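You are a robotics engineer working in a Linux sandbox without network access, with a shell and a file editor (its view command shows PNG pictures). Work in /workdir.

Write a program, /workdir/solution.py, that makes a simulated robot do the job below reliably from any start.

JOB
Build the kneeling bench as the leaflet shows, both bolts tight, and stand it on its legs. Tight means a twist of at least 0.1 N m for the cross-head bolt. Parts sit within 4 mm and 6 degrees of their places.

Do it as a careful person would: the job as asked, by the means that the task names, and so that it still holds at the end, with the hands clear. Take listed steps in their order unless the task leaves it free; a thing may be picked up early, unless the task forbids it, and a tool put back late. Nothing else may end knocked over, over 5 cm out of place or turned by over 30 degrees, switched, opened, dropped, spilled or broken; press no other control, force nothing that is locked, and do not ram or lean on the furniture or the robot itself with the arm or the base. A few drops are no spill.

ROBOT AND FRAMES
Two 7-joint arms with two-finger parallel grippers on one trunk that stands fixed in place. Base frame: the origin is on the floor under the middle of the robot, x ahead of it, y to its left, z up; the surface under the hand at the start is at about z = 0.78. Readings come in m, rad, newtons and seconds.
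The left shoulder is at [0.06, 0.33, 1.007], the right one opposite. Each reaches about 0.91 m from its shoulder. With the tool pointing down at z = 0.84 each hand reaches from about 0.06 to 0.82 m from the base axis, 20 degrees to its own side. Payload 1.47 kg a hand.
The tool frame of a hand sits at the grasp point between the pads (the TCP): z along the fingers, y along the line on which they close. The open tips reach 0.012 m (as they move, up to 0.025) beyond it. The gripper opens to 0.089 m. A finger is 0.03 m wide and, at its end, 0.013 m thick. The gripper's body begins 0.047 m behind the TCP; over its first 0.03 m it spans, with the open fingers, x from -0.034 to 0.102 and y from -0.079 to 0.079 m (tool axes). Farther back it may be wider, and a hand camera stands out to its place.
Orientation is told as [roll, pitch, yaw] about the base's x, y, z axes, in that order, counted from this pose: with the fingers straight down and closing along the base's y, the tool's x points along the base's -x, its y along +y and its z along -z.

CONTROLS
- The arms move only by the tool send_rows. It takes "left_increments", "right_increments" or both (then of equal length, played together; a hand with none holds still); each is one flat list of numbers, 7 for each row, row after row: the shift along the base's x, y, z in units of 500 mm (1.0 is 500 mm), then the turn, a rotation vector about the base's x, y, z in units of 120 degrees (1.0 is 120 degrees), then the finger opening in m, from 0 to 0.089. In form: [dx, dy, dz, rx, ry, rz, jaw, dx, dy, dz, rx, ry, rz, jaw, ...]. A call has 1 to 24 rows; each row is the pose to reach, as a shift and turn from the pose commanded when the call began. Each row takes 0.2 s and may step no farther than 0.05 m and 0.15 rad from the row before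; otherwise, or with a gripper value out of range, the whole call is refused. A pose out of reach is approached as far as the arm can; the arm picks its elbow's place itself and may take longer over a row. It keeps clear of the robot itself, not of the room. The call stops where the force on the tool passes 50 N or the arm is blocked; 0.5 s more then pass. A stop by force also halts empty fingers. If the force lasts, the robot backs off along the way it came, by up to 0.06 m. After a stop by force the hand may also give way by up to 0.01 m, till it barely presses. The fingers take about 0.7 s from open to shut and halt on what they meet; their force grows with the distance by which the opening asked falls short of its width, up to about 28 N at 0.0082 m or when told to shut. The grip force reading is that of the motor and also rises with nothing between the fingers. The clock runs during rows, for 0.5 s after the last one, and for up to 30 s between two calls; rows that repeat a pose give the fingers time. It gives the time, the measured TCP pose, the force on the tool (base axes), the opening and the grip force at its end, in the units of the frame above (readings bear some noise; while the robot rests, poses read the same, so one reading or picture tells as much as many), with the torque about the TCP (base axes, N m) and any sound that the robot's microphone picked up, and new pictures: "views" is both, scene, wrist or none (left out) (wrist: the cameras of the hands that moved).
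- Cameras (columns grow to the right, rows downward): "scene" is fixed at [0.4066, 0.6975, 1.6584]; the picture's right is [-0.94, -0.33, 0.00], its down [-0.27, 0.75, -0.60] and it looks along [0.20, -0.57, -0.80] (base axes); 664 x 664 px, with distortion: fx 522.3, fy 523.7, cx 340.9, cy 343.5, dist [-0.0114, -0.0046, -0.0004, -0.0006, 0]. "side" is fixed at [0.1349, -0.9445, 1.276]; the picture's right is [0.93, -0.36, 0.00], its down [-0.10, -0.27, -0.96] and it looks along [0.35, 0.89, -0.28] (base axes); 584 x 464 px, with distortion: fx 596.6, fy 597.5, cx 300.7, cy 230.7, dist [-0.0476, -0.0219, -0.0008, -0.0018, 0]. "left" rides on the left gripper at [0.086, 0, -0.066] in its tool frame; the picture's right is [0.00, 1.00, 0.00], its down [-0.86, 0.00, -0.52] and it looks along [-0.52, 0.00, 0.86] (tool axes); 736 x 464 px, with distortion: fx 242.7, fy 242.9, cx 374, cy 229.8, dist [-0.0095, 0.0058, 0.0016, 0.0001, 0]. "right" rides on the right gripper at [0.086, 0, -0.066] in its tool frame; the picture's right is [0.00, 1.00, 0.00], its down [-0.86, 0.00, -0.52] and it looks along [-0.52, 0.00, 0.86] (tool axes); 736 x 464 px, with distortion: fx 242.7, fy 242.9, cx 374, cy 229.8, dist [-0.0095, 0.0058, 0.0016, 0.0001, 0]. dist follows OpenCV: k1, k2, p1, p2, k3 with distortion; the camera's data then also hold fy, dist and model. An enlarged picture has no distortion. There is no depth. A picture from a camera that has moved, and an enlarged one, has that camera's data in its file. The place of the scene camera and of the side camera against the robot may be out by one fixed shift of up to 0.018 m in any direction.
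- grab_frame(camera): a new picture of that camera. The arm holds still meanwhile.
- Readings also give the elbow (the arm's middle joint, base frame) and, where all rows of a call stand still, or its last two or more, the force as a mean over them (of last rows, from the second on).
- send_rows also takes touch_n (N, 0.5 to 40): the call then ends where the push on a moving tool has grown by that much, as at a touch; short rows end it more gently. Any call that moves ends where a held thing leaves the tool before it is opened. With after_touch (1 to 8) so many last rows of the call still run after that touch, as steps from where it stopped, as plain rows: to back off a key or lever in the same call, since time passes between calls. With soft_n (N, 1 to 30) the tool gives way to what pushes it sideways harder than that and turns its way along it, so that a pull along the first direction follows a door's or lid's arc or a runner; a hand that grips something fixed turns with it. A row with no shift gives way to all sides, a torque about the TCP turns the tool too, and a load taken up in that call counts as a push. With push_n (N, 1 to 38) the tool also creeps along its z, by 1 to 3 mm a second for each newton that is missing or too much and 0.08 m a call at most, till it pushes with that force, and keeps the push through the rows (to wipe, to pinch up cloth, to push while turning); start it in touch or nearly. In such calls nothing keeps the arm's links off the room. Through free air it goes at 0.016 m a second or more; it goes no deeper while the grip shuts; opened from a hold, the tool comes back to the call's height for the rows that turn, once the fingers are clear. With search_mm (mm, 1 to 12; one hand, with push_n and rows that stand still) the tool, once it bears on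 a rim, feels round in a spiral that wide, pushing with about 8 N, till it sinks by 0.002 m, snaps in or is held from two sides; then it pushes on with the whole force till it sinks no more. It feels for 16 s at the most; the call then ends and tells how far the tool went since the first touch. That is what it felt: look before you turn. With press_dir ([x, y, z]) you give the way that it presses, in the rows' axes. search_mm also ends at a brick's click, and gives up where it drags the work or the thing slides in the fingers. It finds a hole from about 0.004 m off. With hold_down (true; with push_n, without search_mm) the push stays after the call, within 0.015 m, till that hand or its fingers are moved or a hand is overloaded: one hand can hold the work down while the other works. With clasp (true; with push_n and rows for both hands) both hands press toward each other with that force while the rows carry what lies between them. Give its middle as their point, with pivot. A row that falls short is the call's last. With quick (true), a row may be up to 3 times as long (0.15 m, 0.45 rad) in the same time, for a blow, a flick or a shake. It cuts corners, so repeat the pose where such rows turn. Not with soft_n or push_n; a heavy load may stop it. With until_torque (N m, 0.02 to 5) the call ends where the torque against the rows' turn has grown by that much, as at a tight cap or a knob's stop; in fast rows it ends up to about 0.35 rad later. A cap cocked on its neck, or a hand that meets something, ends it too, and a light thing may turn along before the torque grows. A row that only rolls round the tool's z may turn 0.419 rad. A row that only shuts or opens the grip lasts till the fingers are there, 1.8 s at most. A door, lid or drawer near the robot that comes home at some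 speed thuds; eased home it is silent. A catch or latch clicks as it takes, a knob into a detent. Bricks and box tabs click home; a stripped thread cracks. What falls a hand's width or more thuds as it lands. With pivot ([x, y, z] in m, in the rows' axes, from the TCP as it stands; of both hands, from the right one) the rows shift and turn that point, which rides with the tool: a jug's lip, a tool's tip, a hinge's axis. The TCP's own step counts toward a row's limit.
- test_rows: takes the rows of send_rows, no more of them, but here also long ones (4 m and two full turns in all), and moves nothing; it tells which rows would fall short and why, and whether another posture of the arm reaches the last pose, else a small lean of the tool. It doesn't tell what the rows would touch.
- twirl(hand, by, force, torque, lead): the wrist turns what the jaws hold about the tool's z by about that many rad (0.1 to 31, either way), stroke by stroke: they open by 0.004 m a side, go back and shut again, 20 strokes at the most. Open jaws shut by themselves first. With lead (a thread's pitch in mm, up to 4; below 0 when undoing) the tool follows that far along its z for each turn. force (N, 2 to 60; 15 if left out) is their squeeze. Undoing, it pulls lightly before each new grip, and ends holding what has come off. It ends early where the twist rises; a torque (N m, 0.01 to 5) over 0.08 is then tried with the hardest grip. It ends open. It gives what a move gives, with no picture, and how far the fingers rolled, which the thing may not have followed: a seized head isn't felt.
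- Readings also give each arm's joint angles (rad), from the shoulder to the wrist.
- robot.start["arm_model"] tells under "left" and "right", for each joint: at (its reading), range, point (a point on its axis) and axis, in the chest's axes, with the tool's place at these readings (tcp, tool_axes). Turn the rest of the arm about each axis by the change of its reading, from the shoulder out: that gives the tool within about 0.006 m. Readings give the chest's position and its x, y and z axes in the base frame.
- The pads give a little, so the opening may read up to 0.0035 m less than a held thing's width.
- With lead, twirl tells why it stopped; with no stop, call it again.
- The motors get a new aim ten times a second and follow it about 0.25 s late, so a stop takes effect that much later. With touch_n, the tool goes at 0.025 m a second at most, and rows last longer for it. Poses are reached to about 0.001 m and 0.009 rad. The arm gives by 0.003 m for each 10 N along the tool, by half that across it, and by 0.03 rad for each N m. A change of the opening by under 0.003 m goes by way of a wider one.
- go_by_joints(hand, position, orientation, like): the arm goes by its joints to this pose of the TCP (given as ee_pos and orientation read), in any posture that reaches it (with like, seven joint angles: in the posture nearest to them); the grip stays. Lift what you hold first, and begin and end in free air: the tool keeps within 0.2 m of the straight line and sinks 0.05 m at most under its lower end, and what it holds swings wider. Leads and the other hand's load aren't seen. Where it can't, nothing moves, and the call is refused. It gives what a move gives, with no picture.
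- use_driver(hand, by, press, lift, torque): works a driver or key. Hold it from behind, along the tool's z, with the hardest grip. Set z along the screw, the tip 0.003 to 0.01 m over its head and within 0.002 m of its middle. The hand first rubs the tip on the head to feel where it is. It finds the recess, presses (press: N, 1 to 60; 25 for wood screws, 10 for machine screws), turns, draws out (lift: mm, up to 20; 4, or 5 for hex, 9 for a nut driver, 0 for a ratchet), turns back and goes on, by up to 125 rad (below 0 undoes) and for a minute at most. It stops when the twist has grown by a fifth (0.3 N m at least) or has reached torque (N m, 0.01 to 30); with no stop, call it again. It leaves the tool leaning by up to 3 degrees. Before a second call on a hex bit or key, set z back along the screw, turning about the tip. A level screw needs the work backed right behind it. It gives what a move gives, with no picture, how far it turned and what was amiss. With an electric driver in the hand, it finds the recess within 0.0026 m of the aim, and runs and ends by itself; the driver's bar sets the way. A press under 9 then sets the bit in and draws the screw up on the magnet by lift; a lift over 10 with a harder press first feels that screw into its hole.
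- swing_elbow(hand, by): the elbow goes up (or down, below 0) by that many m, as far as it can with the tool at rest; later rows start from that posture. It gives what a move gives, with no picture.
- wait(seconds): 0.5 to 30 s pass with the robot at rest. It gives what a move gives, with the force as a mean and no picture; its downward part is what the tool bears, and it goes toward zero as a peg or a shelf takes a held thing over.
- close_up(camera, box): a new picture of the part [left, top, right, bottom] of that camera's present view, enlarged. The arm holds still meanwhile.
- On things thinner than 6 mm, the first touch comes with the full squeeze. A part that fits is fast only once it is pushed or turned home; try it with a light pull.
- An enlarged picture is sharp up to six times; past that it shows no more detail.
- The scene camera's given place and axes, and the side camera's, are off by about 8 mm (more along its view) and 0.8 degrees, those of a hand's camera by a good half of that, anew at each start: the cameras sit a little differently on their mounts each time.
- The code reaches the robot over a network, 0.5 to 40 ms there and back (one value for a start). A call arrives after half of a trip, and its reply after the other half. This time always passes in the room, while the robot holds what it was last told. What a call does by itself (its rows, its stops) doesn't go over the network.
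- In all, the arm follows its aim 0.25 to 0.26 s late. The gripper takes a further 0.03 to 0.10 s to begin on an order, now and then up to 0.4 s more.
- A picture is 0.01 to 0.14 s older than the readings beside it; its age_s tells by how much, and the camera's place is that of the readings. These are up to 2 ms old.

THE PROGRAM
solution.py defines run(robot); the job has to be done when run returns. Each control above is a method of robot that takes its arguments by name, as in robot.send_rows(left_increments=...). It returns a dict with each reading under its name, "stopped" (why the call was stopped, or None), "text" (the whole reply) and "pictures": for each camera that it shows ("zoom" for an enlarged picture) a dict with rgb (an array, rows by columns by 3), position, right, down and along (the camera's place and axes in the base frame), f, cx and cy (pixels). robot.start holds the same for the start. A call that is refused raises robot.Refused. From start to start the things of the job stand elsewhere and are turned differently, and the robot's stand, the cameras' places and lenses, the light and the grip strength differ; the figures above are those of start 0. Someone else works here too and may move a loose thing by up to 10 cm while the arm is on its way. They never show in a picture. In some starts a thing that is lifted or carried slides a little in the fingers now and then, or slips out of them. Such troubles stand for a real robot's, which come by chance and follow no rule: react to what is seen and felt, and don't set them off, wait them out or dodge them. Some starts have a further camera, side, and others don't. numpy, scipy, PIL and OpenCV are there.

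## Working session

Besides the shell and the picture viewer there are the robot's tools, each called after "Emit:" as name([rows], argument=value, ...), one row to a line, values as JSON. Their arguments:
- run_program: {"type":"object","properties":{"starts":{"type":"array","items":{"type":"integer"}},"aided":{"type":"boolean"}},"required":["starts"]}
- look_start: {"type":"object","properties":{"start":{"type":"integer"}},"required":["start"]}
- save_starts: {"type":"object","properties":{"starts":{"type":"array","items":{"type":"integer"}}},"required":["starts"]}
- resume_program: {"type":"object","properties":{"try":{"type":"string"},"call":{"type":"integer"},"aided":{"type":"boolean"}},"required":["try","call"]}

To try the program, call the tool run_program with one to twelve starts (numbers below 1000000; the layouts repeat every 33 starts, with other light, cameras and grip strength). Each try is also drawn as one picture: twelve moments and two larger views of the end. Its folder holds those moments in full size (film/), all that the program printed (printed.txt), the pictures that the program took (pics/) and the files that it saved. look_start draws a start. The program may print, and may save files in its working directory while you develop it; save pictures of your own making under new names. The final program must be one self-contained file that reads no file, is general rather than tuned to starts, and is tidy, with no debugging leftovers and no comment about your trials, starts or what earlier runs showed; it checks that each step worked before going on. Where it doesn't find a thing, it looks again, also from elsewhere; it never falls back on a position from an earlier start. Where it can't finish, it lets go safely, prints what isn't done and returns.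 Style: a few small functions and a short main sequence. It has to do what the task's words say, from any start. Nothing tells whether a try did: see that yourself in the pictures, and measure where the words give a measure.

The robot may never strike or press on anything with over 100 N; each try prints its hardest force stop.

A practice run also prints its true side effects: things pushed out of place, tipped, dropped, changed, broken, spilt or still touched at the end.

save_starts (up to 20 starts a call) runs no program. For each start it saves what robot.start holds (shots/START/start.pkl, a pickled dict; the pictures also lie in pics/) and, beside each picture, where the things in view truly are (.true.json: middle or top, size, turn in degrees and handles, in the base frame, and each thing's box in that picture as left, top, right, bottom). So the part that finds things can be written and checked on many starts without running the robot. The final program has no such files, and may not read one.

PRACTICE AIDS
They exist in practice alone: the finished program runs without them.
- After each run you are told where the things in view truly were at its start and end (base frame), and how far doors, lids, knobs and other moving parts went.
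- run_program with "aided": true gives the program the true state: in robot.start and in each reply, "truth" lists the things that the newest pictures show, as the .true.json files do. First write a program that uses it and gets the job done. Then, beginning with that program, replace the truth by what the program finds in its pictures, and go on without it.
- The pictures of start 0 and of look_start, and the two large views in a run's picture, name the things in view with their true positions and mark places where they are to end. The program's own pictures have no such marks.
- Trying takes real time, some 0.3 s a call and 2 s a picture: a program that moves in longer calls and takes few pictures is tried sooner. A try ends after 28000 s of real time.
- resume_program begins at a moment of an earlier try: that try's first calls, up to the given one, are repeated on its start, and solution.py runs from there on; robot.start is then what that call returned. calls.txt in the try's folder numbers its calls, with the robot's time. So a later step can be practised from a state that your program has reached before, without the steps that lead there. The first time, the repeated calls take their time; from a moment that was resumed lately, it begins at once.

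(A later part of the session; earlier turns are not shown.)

```bash
cd /workdir && cat src/a_geometry.py src/b_parts.py src/c_robot.py
```

```text
"""Builds the kneeling bench (legs, locking bar, two bolts) and stands it on its legs."""
import contextlib
import copy
import functools
import itertools
from collections import namedtuple

import cv2
import numpy as np
from scipy import ndimage
from scipy.optimize import least_squares
from scipy.spatial import ConvexHull
from scipy.spatial.transform import Rotation

TABLE = 0.78
X, Y, UP = np.eye(3)


class Trouble(Exception):
    """A step did not work out."""


# ---------------------------------------------------------------- geometry (m, rad)

def first(items):
    return items[0]


def turn(vector):
    return Rotation.from_rotvec(vector).as_matrix()


def turn_vector(matrix):
    return Rotation.from_matrix(matrix).as_rotvec()


def length(vectors):
    return np.sqrt(np.square(vectors).sum(-1))


def unit(vectors):
    return vectors / np.maximum(length(vectors), 1e-12)[..., None]


def cross(a, b):
    return a[..., [1, 2, 0]] * b[..., [2, 0, 1]] - a[..., [2, 0, 1]] * b[..., [1, 2, 0]]


def wrap(angle):
    return (angle + np.pi) % (2 * np.pi) - np.pi


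def heading(vector):
    return np.arctan2(vector[1], vector[0])


def at_height(point, z):
    return np.array([point[0], point[1], z])


class Pose:
    """A rigid frame; pose @ pose chains frames and pose @ points maps points out of it."""

    def __init__(self, p=(0, 0, 0), R=np.eye(3)):
        self.p, self.R = np.array(p, float), np.array(R, float)

    def __matmul__(self, other):
        if isinstance(other, Pose):
            return Pose(self @ other.p, self.R @ other.R)
        return np.asarray(other, float) @ self.R.T + self.p

    def __add__(self, shift):
        return Pose(self.p + shift, self.R)

    x = property(lambda self: self.R[:, 0])
    y = property(lambda self: self.R[:, 1])
    z = property(lambda self: self.R[:, 2])
    inv = property(lambda self: Pose(-self.p @ self.R, self.R.T))

    def at_height(self, z):
        return Pose(at_height(self.p, z), self.R)

    def turned(self, vector, pivot):
        R = turn(vector)
        return Pose(pivot + R @ (self.p - pivot), R @ self.R)

    def near(self, other, tolerance):
        return length(self.p - other.p) < tolerance and length(turn_vector(self.R @ other.R.T)) < 6 * tolerance


def flat(point=(0, 0, 0), yaw=0.0):
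    return Pose(point, turn(UP * yaw))


def glide(start, goal, speed, spin=0.0, pivot=None):
    """Poses, one a row, from start to goal; spin is the part of the turn made about the vertical."""
    swing = turn_vector(goal.R @ (turn(UP * spin) @ start.R).T)
    arm = np.zeros(3) if pivot is None else start.inv @ pivot
    shift, angle = goal @ arm - start @ arm, abs(spin) + length(swing)
    rows = max((length(shift) + angle * length(arm)) / (0.2 * speed), angle / min(0.13, speed), 1e-3)
    steps = np.ones(int(np.ceil(rows)))
    if len(steps) > 2:
        steps = np.r_[0.4, steps, 0.4]
    parts = np.cumsum(steps)[:, None] / steps.sum()
    turns = turn(parts * swing) @ turn(parts * UP * spin) @ start.R
    return [Pose(start @ arm + part * shift - R @ arm, R) for part, R in zip(parts, turns)]


def box(*limits):
    """A box as its middle and three half edges, from its limits (or half sizes) along x, y and z."""
    limits = np.array([limit if np.ndim(limit) else (-limit, limit) for limit in limits], float)
    return np.vstack([limits.mean(1), np.diag(np.abs(limits[:, 1] - limits[:, 0]) / 2)])


def placed(boxes, pose):
    boxes = np.reshape(boxes, (-1, 4, 3)) @ pose.R.T
    boxes[:, 0] += pose.p
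    return boxes


def gaps(movers, obstacles):
    """For each obstacle box, how far it is at least from the nearest moving box (at most 0.05)."""
    apart = movers[:, None, 0] - obstacles[None, :, 0]
    spans = np.abs(movers[:, 1:]).sum(1)[:, None] + np.abs(obstacles[:, 1:]).sum(1)[None]
    i, j = np.nonzero((np.abs(apart) - spans).max(2) < 0.05)
    edges = np.concatenate([movers[i, 1:], obstacles[j, 1:]], 1)
    across = cross(edges[:, :3, None], edges[:, None, 3:]).reshape(-1, 9, 3)
    axes = unit(np.concatenate([edges, across + 1e-9 * edges[:, :1]], 1))
    between = np.abs(axes @ apart[i, j, :, None])[..., 0] - np.abs(axes @ edges.transpose(0, 2, 1)).sum(2)
    result = np.full(len(obstacles), 0.05)
    np.minimum.at(result, j, between.max(1))
    return result


# ---------------------------------------------------------------- the things of the job

def edges(corners, rounding, spacing):
    """Points along the edges of a convex body less its rounding, each with its tangent and its faces' normals."""
    corners = np.array(corners, float)
    hull, rows = ConvexHull(corners - rounding * np.sign(corners - corners.mean(0))), []
    for (i, k), j in np.ndenumerate(hull.neighbors):
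        normals = hull.equations[[i, j], :3]
        a, b = hull.points[np.delete(hull.simplices[i], k)]
        if i < j and normals[0] @ normals[1] < 0.999:
            count = int(np.ceil(np.sqrt(length(b - a) / spacing)))
            rows += [[a + (b - a) * (n + 0.5) / count, unit(b - a), *normals] for n in range(count)]
    return np.array(rows)


def corners_of(boxes):
    boxes = np.reshape(boxes, (-1, 4, 3))
    return (boxes[:, :1] + np.array(list(itertools.product((-1, 1), repeat=3))) @ boxes[:, 1:]).reshape(-1, 3)


def rod(*rings, without=0):
    """The edges of a round body through rings of some radius and height, without its top (1) or bottom (-1)."""
    angles = np.linspace(0, 2 * np.pi, 16, endpoint=False)
    rows = edges([(r * np.cos(a), r * np.sin(a), z) for a in angles for r, z in rings], 0, 0.001)
    return rows[(without * rows[:, 2:, 2]).max(1) < 0.99]


def rims(hollow, *frames):
    """The edges round a hollow's top, for each frame that has one in its x-y plane: points, tangents and normals."""
    rows = hollow[(hollow[:, 2, 2] > 0.99) != (hollow[:, 3, 2] > 0.99)]
    rows[:, 2:] = UP
    return np.concatenate([placed(rows, frame) for frame in frames])


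def pit(half_x, half_y):
    return edges(corners_of(box(half_x, half_y, (-0.01, 0))), 0, 0.001)


# The seat's frame lies on its upturned face, x to the robot's left and y toward the robot.
SEAT_TOP, LEG_FOOT, DRIVER_TIP = TABLE + 0.02, TABLE + 0.014, TABLE + 0.006
SLOT_DEPTH, LEG_FACE = 0.012, 0.009
SLOTS = np.array([[-0.16, 0, -SLOT_DEPTH], [0.16, 0, -SLOT_DEPTH]])
INSERTS = np.array([[-0.085, 0, 0], [0.085, 0, 0]])
BAR_HOLES = INSERTS + UP * 0.009
MORTISE, BAR_RESTS, BAR_TOP = 0.020, 0.019, 0.028
BOLT_LOOSE, BOLT_TIGHT, PITCH, RECESS = 0.0375, 0.032, 0.001, 0.0028

# boxes: for keeping clear; turns: like poses about z; lead: the point that enters an opening first;
# slip: how far it may move in the fingers (across, down, in pitch); rests: the ways it may lie about;
# nests: the poses that it can keep in the bench, in the seat's frame.
Kind = namedtuple("Kind", "name boxes looks turns lead slip rests nests", defaults=(None, 1, (0, 0, 0), None, (), ()))
# tone: weights for the logarithms of red, green and blue that give a high sum on the thing and a low one on the table.
Looks = namedtuple("Looks", "edges rounding tone marks least", defaults=(np.zeros((0, 4, 3)), 0.3))
CHERRY, RED, YELLOW, GREEN, STEEL = np.float32([(16, -24, 8), (2, -2, 0), (-3, 6, -3), (-4, 4, 0), (-5, 0, 3.7)])

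SEAT_BOX, BAR_BOX, POWER_BOX = box(0.21, 0.08, (-0.02, 0)), box(0.183, 0.018, 0.009), box(0.021, 0.021, (0.111, 0.22))
LEG_CORNERS = [(x, y, z) for x in (-0.009, 0.009) for y, z in ((-0.065, 0), (0.065, 0), (0.065, 0.156), (-0.065, 0.174))]
BAR_CORNERS = corners_of([box(0.171, 0.018, 0.009), box(0.183, 0.015, 0.006)])
SLOT_RIMS = rims(pit(0.0095, 0.0655), *(Pose(at_height(slot, 0)) for slot in SLOTS))
MORTISE_RIMS = rims(pit(0.01, 0.019), *(Pose([side * LEG_FACE, 0, 0.032], turn(side * Y * np.pi / 2)) for side in (-1, 1)))
HOLE_RIMS = rims(rod((0.0033, -0.01), (0.0033, 0)), *map(Pose, BAR_HOLES))
BOLT_EDGES = np.concatenate([rod((0.0046, 0), (0.0054, -0.001), (0.0054, -0.004)),
                             rod((0.0029, -0.012), (0.0029, -0.0375), (0.0015, -0.039), without=1)])
HANDLE_EDGES = np.concatenate([rod((0.0117, 0.0892), (0.0117, 0.1), without=1),
                               rod((0.0108, 0.106), (0.0135, 0.13), (0.0145, 0.165), (0.0125, 0.186), (0.0095, 0.19), without=-1)])
# Places of the bar's middle along the seat: its nose meets the first leg, the first push ends, it meets the second.
FIRST_LEG, THROUGH, SECOND_LEG = -0.352, -0.135, -0.032
ON_SIDE, STANDING = np.radians(95.9), np.radians(172.1)
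PROFILE = np.array([(0, y, z) for y, z in ((0.08, 0), (-0.08, 0), (0.08, -0.02), (-0.08, -0.02),
                                           (0.065, 0.144), (-0.065, 0.162))])


def rolled(angle, clear=0.0):
    """The seat's frame with the bench rolled toward the robot by an angle, centred over a place on the table."""
    R = turn(-angle * X)
    outline = PROFILE @ R.T
    return Pose([0, -(outline[:, 1].min() + outline[:, 1].max()) / 2, clear - outline[:, 2].min()], R)


def in_mortise(end, along):
    """The bar's pose on the seat with its middle so far along, coming from one end (-1 or 1)."""
    return flat([-end * along, 0, MORTISE], 0 if end < 0 else np.pi)


def bar_rests(end, along):
    """The bar's pose once it is let go: level in both legs, else with its longer end hanging down."""
    pose, inside = in_mortise(end, along) + UP * (BAR_RESTS - MORTISE), along - FIRST_LEG - 2 * LEG_FACE
    if along < -0.169:
        return pose.turned(pose.y * -min(0.11, 0.03 / (0.366 - inside)), np.array([end * (0.16 + LEG_FACE), 0, 0.01]))
    return pose.turned(pose.y * 0.01 / inside * (along < SECOND_LEG), np.array([end * (0.16 - LEG_FACE), 0, 0.01]))


def lying(*ways):
    """Poses on a level top, for each height above it and turn about y."""
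    return [Pose(UP * height, turn(Y * angle)) for height, angle in ways]


SEAT = Kind("seat", [SEAT_BOX], Looks(edges(corners_of(SEAT_BOX), 0.003, 0.0005), 0.003, CHERRY, SLOT_RIMS),
            2, rests=[rolled(angle) for angle in (0, 0.2, ON_SIDE, STANDING)])
LEG = Kind("leg", [box(0.009, 0.065, (0, 0.174))], Looks(edges(LEG_CORNERS, 0.0015, 0.0003), 0.0015, CHERRY, MORTISE_RIMS),
           1, (0, 0.065, 0), (0.008, 0.03, 0.07), lying((0, 0), (0.009, np.pi / 2), (0.009, -np.pi / 2)),
           [pose for slot in SLOTS for pose in (Pose(slot), Pose(slot + UP * SLOT_DEPTH), *(
               Pose(slot).turned(side * 0.092 * X, slot - side * Y * 0.065) for side in (-1, 1)))])
BAR = Kind("locking bar", [BAR_BOX], Looks(edges(BAR_CORNERS, 0.001, 0.0005), 0.001, CHERRY, HOLE_RIMS),
           2, (0.183, 0, 0), (0.006, 0.008, 0.15), lying((0.009, 0)),
           [bar_rests(end, along) for end in (-1, 1) for along in np.arange(-0.336, 0.005, 0.012)])
BOLT = Kind("bolt", [box(0.0045, 0.0045, (-0.039, 0))], Looks(BOLT_EDGES, 0, STEEL),
            24, (0, 0, -0.039), (0.0004, 0.005, 0.25), lying((0.039, 0), (0.0056, 1.5)),
            [Pose(insert + UP * height) for insert in INSERTS for height in (BOLT_LOOSE, 0.05, 0.067)])
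DRIVER = Kind("driver", [box(0.0125, 0.0125, (0.09, 0.19))], Looks(HANDLE_EDGES, 0, YELLOW),
              24, (0, 0, 0), (0.001, 0.02, 0.15), lying((0.009, 1.535)))
SHAFT = Kind("shaft", [box(0.003, 0.003, (0, 0.09))], Looks(rod((0.0006, 0), (0.0028, 0.01), (0.0028, 0.025), without=1), 0, STEEL))
POWER_DRIVER = Kind("electric driver", [POWER_BOX, box(0.013, 0.013, (0, 0.111))],
                    Looks(edges(corners_of(POWER_BOX), 0.006, 0.0003), 0.0057, RED), 4)
TOOL_BLOCK = Kind("tool block", [box(0.095, 0.035, (0, 0.07))])
HOLDER = Kind("leg holder", [box(0.095, 0.08, (0, 0.03))])
MAT = Kind("mat", [box(0.305, 0.09, (0, 0.125))],
           Looks(edges(corners_of(box(0.305, 0.085, (0.03, 0.05))), 0, 0.002), 0, GREEN, least=0.15), 2)
TABLE_TOP = Kind("table", [box(1.5, 1.5, (-0.1, 0))])


class Part:
    """A thing on the table, or one that rides on a carrier: a hand or the seat."""

    def __init__(self, kind, pose):
        self.kind, self.lost = kind, False
        self.put(pose)

    def put(self, pose, carrier=None):
        self.carrier, self.local = carrier, carrier.pose.inv @ pose if carrier else pose

    pose = property(lambda self: self.carrier.pose @ self.local if self.carrier else self.local)
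    boxes = property(lambda self: placed(self.kind.boxes, self.pose))
    middle = property(lambda self: self.boxes[0, 0])
    size = property(lambda self: length(self.kind.boxes[0][1:]).max())
    fitted = property(lambda self: isinstance(self.carrier, Part))

    def goes_with(self, thing):
        return thing is self or thing is self.carrier or (isinstance(self.carrier, Part) and self.carrier.goes_with(thing))

    def alike(self, pose):
        """The poses in which the part looks and fits the same as in this one."""
        return [pose @ flat(yaw=2 * np.pi * k / self.kind.turns) for k in range(self.kind.turns)]


# ---------------------------------------------------------------- the robot
# Tool axes: z along the fingers, y along their closing, x toward the hand's camera.

DOWNWARD = np.diag([-1.0, 1.0, -1.0])
MOUNT = np.array([0.0864, 0.0, -0.0661])
SHOULDERS = {"left": np.array([0.06, 0.33, 1.007]), "right": np.array([0.06, -0.33, 1.007])}
UPPER_ARM, FOREARM, WRIST_LENGTH, WRIST_OFFSET = 0.298, 0.351, 0.247, 0.076
TRUNK = np.array([box((-0.1, 0.17), (side * 0.22, side * 0.44), (0.7, 1.35)) for side in (-1, 1)])
OPEN, FINGERTIP, FINGER_HALF = 0.089, 0.0245, 0.016
WANTED_STOPS = {"touch_n": "as much as was asked", "until_torque": "torque"}


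def tool_down(point, yaw, lean=0.0):
    """Fingers down with the camera toward yaw; lean tips the fingers toward the camera's side."""
    return Pose(point, turn(UP * (yaw + np.pi)) @ DOWNWARD @ turn(Y * lean))


def tool_yaw(pose):
    """The camera's side of the tool, once the tool is swung straight down."""
    swing = unit(cross(pose.z, -UP)) * np.arccos(np.clip(-pose.z[2], -1, 1))
    return heading(turn(swing) @ pose.x)


def way_up(tool):
    """The direction nearest to straight up in which fingers slide along what lies between them."""
    return unit(UP - tool.y[2] * tool.y)


@functools.lru_cache
def gripper_boxes(jaw):
    boxes = [box(0.036, 0.054, (-0.155, -0.0505)), box((-0.062, -0.035), 0.019, (-0.125, -0.083)),
             box((0.035, 0.113), 0.02, (-0.135, -0.066)), box(0.046, 0.046, (-0.3, -0.155))]
    for thick, along in ((0.013, (-0.015, FINGERTIP)), (0.026, (-0.035, -0.015)), (0.038, (-0.09, -0.033))):
        boxes += [box(FINGER_HALF, (side * jaw / 2, side * (jaw / 2 + thick)), along) for side in (-1, 1)]
    return np.array(boxes)


class View:
    """A picture and its camera."""

    def __init__(self, picture, shift=np.zeros(3), fix=np.zeros(6), in_front=np.zeros((0, 4, 3))):
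        self.rgb, self.in_front = picture["rgb"], in_front
        axes = np.array([picture["right"], picture["down"], picture["along"]]).T
        self.mounted = Pose(picture["position"] - shift, Rotation.from_matrix(axes).as_matrix())
        self.f = np.array([picture["f"], picture.get("fy", picture["f"])])
        self.centre = np.array([picture["cx"], picture["cy"]])
        self.dist = picture.get("dist", np.zeros(5))
        self.size = np.array(self.rgb.shape[1::-1])
        self.adjust(fix)

    def adjust(self, fix):
        self.camera = self.mounted @ Pose(fix[:3], turn(fix[3:]))

    def pixels(self, points):
        local = (np.asarray(points) - self.camera.p) @ self.camera.R
        n = np.clip(local[..., :2] / np.maximum(local[..., 2:], 1e-6), -2.5, 2.5)
        k1, k2, p1, p2, k3 = self.dist
        a, b = n[..., 0], n[..., 1]
        r2 = np.minimum(a * a + b * b, 4.0)
        skew = np.stack([2 * p1 * a * b + p2 * (r2 + 2 * a * a), p1 * (r2 + 2 * b * b) + 2 * p2 * a * b], -1)
        return (n * (1 + r2 * (k1 + r2 * (k2 + r2 * k3)))[..., None] + skew) * self.f + self.centre

    def colours(self):
        return np.log(cv2.GaussianBlur(self.rgb.astype(np.float32), (0, 0), 0.7) + 6)

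    def table_tone(self, tone):
        """A tone's value on the table, which is the least red of the woods in the picture."""
        colours = self.colours[::4, ::4].reshape(-1, 3)
        steps = -np.diff(colours)
        wood = colours[np.all((steps > 0.15) & (steps < 0.9), axis=1)] if steps.max() > 0.15 else colours
        return np.median(wood[wood @ CHERRY <= np.median(wood @ CHERRY)] @ tone)

    def shows(self, points, blockers):
        """Which points lie in the picture, hidden neither by the gripper nor by other boxes."""
        boxes, pixels = np.concatenate([self.in_front, blockers]), self.pixels(points)
        axes = boxes[:, 1:] / np.square(boxes[:, 1:]).sum(2, keepdims=True)
        start = np.einsum("bij,bj->bi", axes, self.camera.p - boxes[:, 0])
        step = np.tensordot(points - self.camera.p, axes, (-1, 2)) + 1e-12
        enter, leave = ((-np.sign(step) - start) / step).max(-1), ((np.sign(step) - start) / step).min(-1)
        hidden = ((enter < leave) & (enter < 0.995) & (enter > 0.02)).any(-1)
        return ~hidden & np.all((pixels >= 3) & (pixels < self.size - 4), axis=-1)

    def sample(self, image, points, outside=np.nan):
        """The image's values at a two-dimensional array of points in the room."""
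        grid = self.pixels(points).astype(np.float32)
        return cv2.remap(image, grid[..., 0], grid[..., 1], cv2.INTER_LINEAR,
                         borderMode=cv2.BORDER_CONSTANT, borderValue=(outside,) * 3)


class Hand:
    """One arm with its gripper and camera."""

    def __init__(self, rig, side):
        self.rig, self.side, self.shoulder = rig, side, SHOULDERS[side]
        self.sign = 1 if side == "left" else -1
        self.jaw = self.wide = min(self.opening, OPEN)
        self.fix, self.shifts = np.zeros(6), []
        self.lens = View(rig.reading["pictures"][side])
        self.mount = Pose(MOUNT, self.pose.R.T @ self.lens.camera.R)

    def read(self, name):
        return np.array(self.rig.reading[f"{self.side}_{name}"])

    opening = property(lambda self: float(self.read("opening")))
    other = property(lambda self: next(hand for hand in self.rig.hands if hand is not self))
    held = property(lambda self: next((part for part in self.rig.parts if part.carrier is self), None))

    @property
    def pose(self):
        return Pose(self.read("ee_pos"), Rotation.from_euler("xyz", self.read("orientation")).as_matrix() @ DOWNWARD)

    @property
    def rest(self):
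        """A pose beside the work, and no farther out than need be."""
        out = np.clip(0.6 + self.sign * self.rig.front.p[1], 0.42, 0.55)
        return tool_down([0.3, self.sign * out, 1.15], self.sign * 1.0)

    def wrist(self, pose):
        """The wrist joint's place, counted from the shoulder."""
        arm = pose.p - WRIST_LENGTH * pose.z - self.shoulder
        return arm - WRIST_OFFSET * unit(arm - (arm @ pose.z) * pose.z)

    def roll(self, pose):
        """About the last joint's angle at a pose: 0 with the camera on the far side."""
        return wrap(tool_yaw(pose) - heading(self.wrist(pose)))

    def spare_reach(self, pose):
        """How far the wrist is from the nearer of its outer and inner limits."""
        distance = length(self.wrist(pose))
        return min(UPPER_ARM + FOREARM - distance, distance - 0.14)

    def drawn_in(self, pose, spare=0.02):
        """The pose, brought level toward the shoulder until it is in reach."""
        while length(self.wrist(pose)) > UPPER_ARM + FOREARM - spare and length(self.wrist(pose)[:2]) > 0.1:
            pose = pose + -0.005 * unit(at_height(self.wrist(pose), 0))
        return pose

    def boxes(self, pose, jaw):
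        """The room that the gripper and the forearm take up, with the elbow only half raised."""
        wrist = self.wrist(pose)
        along = (UPPER_ARM ** 2 - FOREARM ** 2 + wrist @ wrist) / (2 * length(wrist))
        elbow = along * unit(wrist) + UP * 0.5 * np.sqrt(max(UPPER_ARM ** 2 - along ** 2, 0))
        half, side = (wrist - elbow) / 2, unit(cross(wrist - elbow, UP + 1e-6))
        forearm = [self.shoulder + elbow + half, half, 0.045 * side, 0.045 * cross(unit(half), side)]
        return np.concatenate([placed(gripper_boxes(jaw), pose), [forearm]])

    def obstacles(self, without):
        """All things but those that go with this hand or a part, and the other arm if a load keeps it in place."""
        arm = [self.other.boxes(self.other.pose, self.other.opening)] if self.other.held not in (None, without) else []
        return np.concatenate([self.rig.boxes(without), *arm])

    def spin_to(self, goal):
        """The turn about the vertical to a goal that stays within the last joint's range."""
        joint = self.sign * self.read("joint angles")[6]
        roll = joint + wrap(self.roll(self.pose) - joint)
        return self.roll(goal) - roll + wrap(heading(self.wrist(goal)) - heading(self.wrist(self.pose)))

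    def rows(self, poses):
        now = self.pose
        return {f"{self.side}_increments": [
            float(value) for pose in poses for value in
            (*(pose.p - now.p) / 0.5, *turn_vector(pose.R @ now.R.T) / np.radians(120), self.jaw)]}

    def follow(self, poses, **options):
        """Play the poses; true if a touch or twist that was asked for ended them. Any other stop is trouble."""
        while poses:
            lead_in = glide(self.pose, poses[0], 0.245)[:-1]
            poses = lead_in + poses
            count = min(24, len(poses))
            reply = self.rig.call("send_rows", **self.rows(poses[:count]), **options)
            stopped = reply["stopped"]
            if stopped and any(option in options and words in stopped for option, words in WANTED_STOPS.items()):
                return True
            if "out of reach" in reply["text"]:
                count = max((k + 1 for k in range(len(lead_in), count) if self.pose.near(poses[k], 0.008)), default=0)
            if stopped or not count:
                raise Trouble(f"the {self.side} arm stopped: {stopped or 'out of reach'}")
            poses = poses[count:]
        return False

    def move(self, goal, speed=0.1, pivot=None, **options):
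        return self.follow(glide(self.pose, goal, speed, pivot=pivot), **options)

    def shift(self, offset, speed=0.1, **options):
        return self.move(self.pose + offset, speed, **options)

    def settle(self, goal, point=None):
        """Go to a nearby pose, then shift until the tool, or a point that goes with it, is where it should be."""
        arm = np.zeros(3) if point is None else goal.inv @ point
        if not self.pose.near(goal, 0.0012):
            self.move(goal, 0.06)
        error = goal @ arm - self.pose @ arm
        if np.abs(error).max() > 0.0006:
            self.shift(0.9 * error)

    def raise_elbow(self):
        line, elbow = unit(self.wrist(self.pose)), self.read("elbow") - self.shoulder
        aside = elbow - (elbow @ line) * line
        highest = length(aside) * length(line[:2])
        if aside[2] < 0.85 * highest - 0.01:
            self.rig.call("swing_elbow", hand=self.side, by=float(0.97 * highest - aside[2]))

    def grip(self, jaw):
        self.jaw = jaw
        self.follow([self.pose])

    def look(self, points=None, margin=0.0):
        """A picture from this hand, enlarged round the points if there are any."""
        if points is None:
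            picture = self.rig.robot.grab_frame(camera=self.side)["pictures"][self.side]
        else:
            self.lens.camera, size = self.pose @ self.mount, self.lens.size
            pixels = self.lens.pixels(np.atleast_2d(points))
            pad = margin * self.lens.f[0] / length(np.atleast_2d(points) - self.lens.camera.p)[:, None]
            low, high = (pixels - pad).min(0), (pixels + pad).max(0)
            half = np.clip(((high - low) / size).max(), 1 / 6, 0.98) * size / 2
            middle = np.clip((low + high) / 2, half, size - half)
            corners = [int(value) for value in (*(middle - half), *(middle + half))]
            picture = self.rig.robot.close_up(camera=self.side, box=corners)["pictures"]["zoom"]
        self.shifts.append(picture["position"] - self.pose @ MOUNT)
        return View(picture, np.median(self.shifts[-15:], axis=0), self.fix, self.boxes(self.pose, self.opening))


class Rig:
    """The robot with its latest readings, and the things that it knows of."""

    def __init__(self, robot):
        self.robot, self.reading = robot, robot.start
        self.hands = [Hand(self, side) for side in SHOULDERS]
        self.parts = [Part(TABLE_TOP, flat(UP * TABLE))]
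        self.front, self.driver_home, self.tight = flat([0.42, 0, SEAT_TOP], np.pi / 2), None, []

    seat = property(lambda self: self.one(SEAT))

    def call(self, name, **arguments):
        self.reading = getattr(self.robot, name)(**arguments)
        return self.reading

    def all(self, kind):
        return [part for part in self.parts if part.kind is kind]

    def one(self, kind):
        return self.all(kind)[0]

    def fitted(self, kind):
        return [part for part in self.all(kind) if part.fitted]

    def boxes(self, without=None):
        """The boxes of all things but those that go with a hand or part."""
        return np.concatenate([part.boxes for part in self.parts if not (without and part.goes_with(without))])

    def riders(self, carrier):
        """The boxes of all that goes with a hand or part, in its own frame."""
        boxes = [part.boxes for part in self.parts if part.goes_with(carrier)]
        return placed(np.concatenate(boxes or [np.zeros((0, 4, 3))]), carrier.pose.inv)
```

```bash
cd /workdir && cat src/d_plan.py src/e_fit.py
```

```text
# ---------------------------------------------------------------- choosing grips and ways

TRAVEL, CARRY = 1.05, TABLE + 0.04
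Grip = namedtuple("Grip", "pose cost width jaw")
Plan = namedtuple("Plan", "cost hand grip ways")


def pinch(point, yaw, lean, width, jaw, aside=0.0, frame=Pose()):
    """A grip whose lowest fingertip corner is level with a point that lies aside in the pads."""
    tool = tool_down((0, 0, 0), yaw, lean)
    rise = FINGER_HALF * abs(np.sin(lean)) + aside * np.sin(lean)
    return Grip(frame @ (tool + (point + UP * rise - tool @ [aside, 0, FINGERTIP])), 8 * lean ** 2, width, jaw)


def strain(hand, poses, jaw, obstacles):
    """How awkward some poses are for a hand; infinite if one is out of reach or touches something."""
    reach = np.array([hand.spare_reach(pose) for pose in poses])
    roll = np.abs([hand.roll(pose) for pose in poses])
    if reach.min() < 0.005 or roll.max() > 2.7:
        return np.inf
    free = gaps(np.concatenate([hand.boxes(pose, jaw) for pose in poses]), obstacles)
    if free.min() < 0.0015:
        return np.inf
    return (0.02 / reach.min()) ** 2 + (roll.max() / 2.3) ** 4 + np.sum((0.008 / free) ** 2)


def best_ways(hand, part, grip, stations, budget=np.inf):
    """One way (a list of the part's poses) from each station, such that a grip suits them all; after their cost."""
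    others, chains = hand.obstacles(part), [(0.0, [], None)]
    for station in stations:
        longer = []
        for way in station:
            poses = [pose @ grip.pose for pose in way]
            own = 0 if poses[0].near(hand.pose, 1e-6) else strain(hand, poses, grip.jaw, others)
            yaw = hand.roll(poses[0]) + heading(hand.wrist(poses[0]))
            longer.append(min(((cost + own + (0.1 * (yaw - last) ** 2 if ways else 0), ways + [way], yaw)
                               for cost, ways, last in chains), key=first))
        chains = [chain for chain in longer if chain[0] < budget]
        if not chains:
            return np.inf, None
    return min(chains, key=first)[:2]


def choose(rig, part, grips, rise, *stations, source=None):
    """The hand and grip that serve best to take a part and then at all stations, each of which offers several ways."""
    hands, starts = rig.hands, upright_ways(part, source or part.pose, rise)
    if part.carrier and not source:
        starts = starts[:1]
        if not part.fitted:
            hands, starts = [part.carrier], [[part.pose]]
            grips = [Grip(part.local.inv, 0, part.carrier.opening, part.carrier.wide)]
    best = Plan(np.inf, None, None, None)
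    for grip, hand in itertools.product(sorted(grips, key=lambda grip: grip.cost), hands):
        if grip.cost < best.cost:
            extra, ways = best_ways(hand, part, grip, (starts, *stations), best.cost - grip.cost)
            if ways:
                best = Plan(grip.cost + extra, hand, grip, ways)
    return best


def upright_ways(part, pose, rise):
    return [[alike, alike + UP * rise / 2, alike + UP * rise] for alike in part.alike(pose)]


def crowding(rig, part, pose):
    """How close a part would come to other things in a pose; infinite if it would touch them."""
    free = gaps(placed(part.kind.boxes, pose), rig.boxes(part))
    return np.sum((0.01 / free) ** 2) if free.min() > 0.005 else np.inf


def detours():
    """Ways round things, cheapest first: extra height, a midpoint's shift, the turn's share on reaching and leaving it."""
    sides = [np.zeros(3)] + [far * flat(yaw=k * np.pi / 4).x for far in (0.08, 0.16, 0.26, 0.36) for k in range(8)]
    shares = {(0.5, 0.5): 0, (0, 0): 0.03, (1, 1): 0.03, (0, 1): 0.08}
    options = itertools.product((0, 0.015, 0.035, 0.06, 0.1, 0.14, 0.175, 0.23), sides, shares)
    return sorted(options, key=lambda option: 2.5 * option[0] + length(option[1]) + shares[option[2]])


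def route(hand, goal):
    """Poses that take a hand to a goal, in reach and clear of all things, with its load over the table."""
    rig, start = hand.rig, hand.pose
    load, obstacles = rig.riders(hand), hand.obstacles(hand)

    def room(pose):
        carried = placed(load, pose)
        free = gaps(np.concatenate([hand.boxes(pose, hand.jaw), carried]), obstacles)
        if not len(load):
            return free
        return np.r_[free, gaps(carried, TRUNK), 0.07 - (rig.front.inv @ carried[0, 0])[1]]

    if len(load):
        hanging = placed(load, start)
        floor = CARRY + start.p[2] - (hanging[:, 0, 2] - np.abs(hanging[:, 1:, 2]).sum(1)).min()
    else:
        floor = TRAVEL if length((goal.p - start.p)[:2]) > 0.12 else max(start.p[2], goal.p[2])
    at_ends = np.minimum(room(start), room(goal)) - 0.002
    spin, speed = hand.spin_to(goal), 0.12 if len(load) else 0.22
    swing = turn_vector(goal.R @ (turn(UP * spin) @ start.R).T)
    for margin, (rise, side, shares) in itertools.product((0.018, 0.008), detours()):
        over, onto = (hand.drawn_in(end.at_height(max(end.p[2], floor + rise)), 0.004) for end in (start, goal))
        middle = [hand.drawn_in(Pose((over.p + onto.p) / 2 + side, turn(share * swing) @ turn(UP * share * spin) @ start.R))
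                  for share in shares]
        stops, spins = [start, over, *middle, onto, goal], spin * np.diff([0, 0, *shares, 1, 1])
        poses = [pose for a, b, part in zip(stops, stops[1:], spins) if not a.near(b, 1e-4)
                 for pose in glide(a, b, speed, part)]
        mixed = [pose for k in (3, 1, 5, 0, 2, 4) for pose in poses[k::6]]
        if all(hand.spare_reach(pose) > 0 and np.all(room(pose) >= np.minimum(margin, at_ends)) for pose in mixed):
            return poses
    raise Trouble(f"no free way for the {hand.side} hand")


def fly(hand, goal):
    """Follow a route in stretches with the elbow up, where it is clear of the table and close to the body."""
    poses = route(hand, goal)
    summit = len(poses) - np.argmax([round(pose.p[2], 3) for pose in poses[::-1]] or [0])
    stops = sorted({*np.linspace(0, summit, summit // 11 + 2).astype(int), len(poses)})
    for start, end in zip(stops, stops[1:]):
        hand.raise_elbow()
        hand.follow(poses[start:end])


def park(hand):
    if not hand.held and not hand.pose.near(hand.rest, 0.03):
        fly(hand, hand.rest)


def travel(hand, goal):
    park(hand.other)
    fly(hand, goal)

# ---------------------------------------------------------------- fitting a thing's outline to pictures

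BY_CHANCE, SURE = 0.25, 0.45


def silhouette(view, part, motion, blockers):
    """The visible points of a part's outline and marks once it is moved, with the directions that lead out."""
    looks, pose = part.kind.looks, motion @ part.pose
    points, tangents, *faces = placed(looks.edges, pose).transpose(1, 0, 2)
    rays = unit(points - view.camera.p)
    outward = unit(cross(tangents, rays))
    outward *= np.sign((outward * (faces[0] + faces[1])).sum(1))[:, None]
    keep = (faces[0] * rays).sum(1) * (faces[1] * rays).sum(1) < 0
    points, outward = (points + looks.rounding * outward)[keep], outward[keep]
    marks, tangents, normals, _ = placed(looks.marks, pose).transpose(1, 0, 2)
    rays = unit(marks - view.camera.p)
    keep = (normals * rays).sum(1) < -0.2
    points, outward = np.r_[points, marks[keep]], np.r_[outward, unit(cross(tangents, rays))[keep]]
    keep = view.shows(points, blockers)
    return points[keep], outward[keep]


def edge_profiles(view, points, outward, reach, tone):
    """How much each place on lines across the outline looks like an edge (of a tone, if given); with the steps."""
    steps = np.maximum(reach / 44, 0.6 * length(points - view.camera.p) / view.f[0])
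    lines = points[:, None] + (steps[:, None] * np.arange(-48, 49))[..., None] * outward[:, None]
    colours = np.exp(view.sample(view.colours, lines))
    drop = np.nan_to_num(ndimage.correlate1d(colours, [0.2, 0.4, 0.4, 0, -0.4, -0.4, -0.2], axis=1)
                         / ndimage.correlate1d(colours, np.ones(17) / 17, axis=1))
    contrast = length(drop) / 0.2
    if tone is None:
        return contrast / (0.6 + contrast) * np.square(contrast / (ndimage.maximum_filter1d(contrast, 7) + 1e-9)), steps
    return 0.6 * (drop @ tone) / (1 + np.abs(drop @ tone)) + 0.4 * contrast / (1 + contrast), steps


@functools.lru_cache
def trial_moves(count):
    """Trial weights for so many motions: none, each motion by itself, and a fixed scatter of mixtures."""
    single = (np.linspace(-1, 1, 16)[:, None, None] * np.eye(count)).reshape(-1, count)
    scatter = np.random.default_rng(0).uniform(-1, 1, (400 * count, count))
    return np.concatenate([np.zeros((1, count)), single, scatter, scatter[::3] / 2])


def fit(rig, views, parts, motions, pivot, rounds=9, toned=False):
    """Move parts together until their outlines lie on edges in the pictures; gives motion, match and points seen.

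    Each row of motions is the farthest shift and turn (about a pivot) to try in one direction."""
    motion, trials = Pose(), trial_moves(len(motions))
    for scale in 0.62 ** np.arange(rounds):
        score, count = np.zeros(len(trials)), 0
        for view, part in itertools.product(views, parts):
            others = [placed(other.boxes, motion) if other in parts else other.boxes
                      for other in rig.parts[1:] if other is not part]
            points, outward = silhouette(view, part, motion, np.concatenate(others + [np.zeros((0, 4, 3))]))
            if len(points):
                slopes = scale * np.c_[outward, cross(points - motion @ pivot, outward)] @ motions.T
                tone = part.kind.looks.tone if toned else None
                table, steps = edge_profiles(view, points, outward, np.abs(slopes).sum(1), tone)
                slack = np.median(np.maximum(np.abs(slopes).sum(1) / 7, 0.0004) / steps)
                table = ndimage.gaussian_filter1d(ndimage.maximum_filter1d(table, 1 + 2 * int(slack)), 0.3 + slack / 2)
                places = (trials @ (slopes / steps[:, None]).T + 48 + 97 * np.arange(len(points))).astype(np.float32)
                whole, table = places.astype(int), table.ravel()
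                score += (table[whole] + (places - whole) * (table[whole + 1] - table[whole])).sum(1)
                count += len(points)
        best = np.argmax(score - 0.002 * count * scale * length(trials))
        step = scale * trials[best] @ motions
        motion = motion.turned(step[3:], motion @ pivot) + step[:3]
    return motion, score[best] / (count + 10), count


def shifts(*vectors):
    return np.c_[vectors, np.zeros((len(vectors), 3))]


def turns(*vectors):
    return np.c_[np.zeros((len(vectors), 3)), vectors]


def level_motions(reach, spin):
    return np.r_[shifts(X * reach, Y * reach), turns(UP * spin)]


def all_motions(reach, swing):
    return np.r_[shifts(*np.eye(3) * reach), turns(*np.eye(3) * swing)]


def grid(frame, half, step):
    """Points on a frame's x-y plane, with rows along x."""
    xs, ys = (np.arange(-round(h / step), round(h / step) + 1) * step for h in np.broadcast_to(half, 2))
    return frame.p + xs[:, None, None] * frame.x + ys[None, :, None] * frame.y


def edge_field(views, points, tone, blockers):
    """What the views show on a level grid: the tone, its fall and the contrast's axis (as complex numbers)."""
    field, seen = np.zeros((3, *points.shape[:2]), np.complex64), 1
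    for view in views:
        colours = view.sample(view.colours, points)
        shown = view.shows(points[::3, ::3], blockers).repeat(3, 0).repeat(3, 1)
        colours[~shown[:len(points), :points.shape[1]]] = np.nan
        falls = np.gradient(cv2.GaussianBlur(colours, (5, 5), 0.9), axis=(0, 1))
        fall = -3 * np.nan_to_num(falls[0] + 1j * falls[1])
        toned, contrast = fall @ tone, np.square(fall / 0.2).sum(2)
        excess = np.nan_to_num(colours @ tone - view.table_tone(tone))
        field += [np.clip(np.minimum(excess - 0.5, 8 - excess), 0, 1),
                  0.6 * toned / (1 + np.abs(toned)), 0.4 * contrast / (1 + np.abs(contrast))]
        seen = seen + ~np.isnan(colours[..., 0])
    return field / seen


def top_rim(part):
    """The height of the rim of a part's top face, and as complex numbers its points and their ways outward."""
    points, tangents, *faces = placed(part.kind.looks.edges, part.pose).transpose(1, 0, 2)
    keep = (faces[0][:, 2] > 0.3) != (faces[1][:, 2] > 0.3)
    outward = unit(cross(tangents, UP))
    outward *= np.sign((outward * (faces[0] + faces[1])).sum(1))[:, None]
    places = points + part.kind.looks.rounding * outward - part.middle
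    return points[keep, 2].mean(), places[keep] @ [1, 1j, 0], outward[keep] @ [1, 1j, 0]


def guesses(rig, views, part, area, half, count, untoned=0.0):
    """The likeliest poses for a part, shifted and turned about the vertical within an area."""
    height, rim, outward = top_rim(part)
    step = np.clip(min(np.abs(rim).max() / 6, np.abs(rim).min() / 2), 0.0015, 0.004)
    pad = int(np.abs(rim).max() / step) + 5
    points = grid(area.at_height(height), np.add(half, pad * step), step)
    field = edge_field(views, points, part.kind.looks.tone, rig.boxes(part)[1:])
    field = ndimage.gaussian_filter(np.array([field[0].real, *field[1:].real, *field[1:].imag]), (0, 0.8, 0.8))
    points, best, best_yaw = points[pad:-pad, pad:-pad], -1.0, 0.0

    def shifted(layers, place):
        i, j = (pad + round(value / step) for value in (place.real, place.imag))
        return layers[..., i:i + points.shape[0], j:j + points.shape[1]]

    for yaw in np.arange(-np.pi / 2, np.pi / 2, 1.5 / (pad - 2)) if np.ptp(np.abs(rim)) > step else [0]:
        spin, score = np.exp(1j * (yaw - heading(area.x))), 0
        for way in np.unique(np.round(outward, 1)):
            ways = np.array([way * spin, (way * spin) ** 2])
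            response = np.tensordot(np.float32([*ways.real, *ways.imag]), field[1:], 1)
            score = score + sum(shifted(response, place * spin) for place in rim[np.round(outward, 1) == way])
        inside, outside = (np.mean([shifted(field[0], place * spin) for place in places[::3]], axis=0)
                           for places in (0.6 * rim, rim + 3 * step * outward))
        score *= np.maximum(inside - 0.7 * outside, 0) + untoned
        best, best_yaw = np.maximum(best, score), np.where(score > best, yaw, best_yaw)
    peaks = np.argwhere(best == ndimage.maximum_filter(best, 7))
    peaks = sorted(map(tuple, peaks), key=lambda peak: -best[peak])[:count]
    return [(best[peak] / len(rim), part.pose.turned(UP * best_yaw[peak], part.middle) + at_height(points[peak] - part.middle, 0))
            for peak in peaks]


def with_riders(rig, part):
    return [part] + [other for other in rig.parts if other.carrier is part and other.kind is not SHAFT]


def refit(rig, views, part, motions, rounds=9, toned=False):
    """Fit a part, with all that rides on it, and leave it there; gives the match."""
    motion, match, _ = fit(rig, views, with_riders(rig, part), motions, part.middle, rounds, toned)
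    part.put(motion @ part.pose, part.carrier)
    return match


def likeliest(rig, views, part, starts, pivot=None):
    """Fit a part from several starts (a pose, motions and a handicap) and leave it in the best; gives match and number."""
    fits = []
    for number, (pose, motions, handicap) in enumerate(starts):
        part.put(pose, part.carrier)
        motion, match, count = fit(rig, views, with_riders(rig, part), motions, part.middle if pivot is None else pivot)
        fits.append(((match - handicap - BY_CHANCE) * np.sqrt(count), match, number, motion @ pose))
    _, match, number, pose = max(fits, key=first)
    part.put(pose, part.carrier)
    return match, number


def both_ways(part, pose):
    """A pose and, unless the part would look the same, that pose turned half round the vertical."""
    same = part.kind.turns % 2 == 0 and pose.z[2] > 0.99
    return [pose] if same else [pose, pose.turned(UP * np.pi, pose @ part.kind.boxes[0][0])]


def search(rig, views, part, area, half):
    """Put a part where the views show it best within an area, at its present height; true if it is there."""
    found = [(0.0, part.pose)]
    others = np.concatenate([other.boxes for other in rig.parts if other.kind.looks] + [np.zeros((0, 4, 3))])
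    for score, guess in guesses(rig, views, part, area, half, 5):
        for pose in both_ways(part, guess):
            part.put(pose)
            match = refit(rig, views, part, level_motions(0.01, 0.012 / part.size), 5, toned=True)
            if np.all(gaps(part.boxes, others) > -0.006):
                found.append((match * np.cbrt(score), part.pose))
    part.put(max(found, key=first)[1])
    match = refit(rig, views, part, level_motions(0.005, 0.008 / part.size), toned=True)
    return len(found) > 1 and match > part.kind.looks.least


def rests_there(rig, part, pose):
    """Whether a part could stay in a pose: on the table, not inside anything, and with something under its middle."""
    own, others = placed(part.kind.boxes, pose), rig.boxes(part)
    under = Pose(at_height(own[0, 0], corners_of(own)[:, 2].min()))
    return ((rig.front.inv @ under.p)[1] < 0.1 and gaps(own, others).min() > (-0.04 if part.kind is SEAT else -0.006)
            and (part.kind is SEAT or gaps(placed(box(0.001, 0.001, 0.005), under), others).min() < 0))


def resting_places(rig, views, part, area, half):
    """Likely poses within an area for a part that stands as it did, or rests on the table or on a low thing."""
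    boxes, before = rig.boxes(part), part.pose
    tops = np.unique(np.round((boxes[:, 0, 2] + np.abs(boxes[:, 1:, 2]).sum(1)) / 0.004)) * 0.004
    tops = tops[tops < TABLE + (0.01 if part.kind is SEAT else 0.05)]
    for rest in [before] + [flat(UP * top, heading(before.x)) @ rest for rest in part.kind.rests for top in tops]:
        part.put(rest)
        poses = [pose for _, pose in guesses(rig, views, part, area, half, 40, 0.1) if rests_there(rig, part, pose)]
        yield from (pose for guess in poses[:5] for pose in both_ways(part, guess))


def search_fallen(rig, views, part, area, half):
    """Put a part where the views show it best within an area, however it has come to rest; true if it is there."""
    before, found = part.pose, []
    for pose in list(resting_places(rig, views, part, area, half)):
        part.put(pose)
        toned = refit(rig, views, part, level_motions(0.01, 0.012 / part.size), 5, toned=True)
        reach = np.clip(0.2 * part.size, 0.004, 0.02)
        motion, match, count = fit(rig, views, with_riders(rig, part), level_motions(reach, 0.008 / part.size), part.middle, 7)
        found.append(((toned + match - 2 * BY_CHANCE) * np.sqrt(count), motion @ part.pose))
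    best = [pose for _, pose in sorted(found, key=first)[::-1]] + [before]
    starts = [(best[0], level_motions(0.003, 0.003 / part.size), 0)]
    starts += [(pose, all_motions(0.015, 0.12), 0.06) for pose in best[:3 * (part.kind is not BOLT)]]
    there = likeliest(rig, views, part, starts)[0] > SURE + (-0.02 if part.kind is BOLT else 0.05)
    if not there:
        part.put(before)
    return there
```

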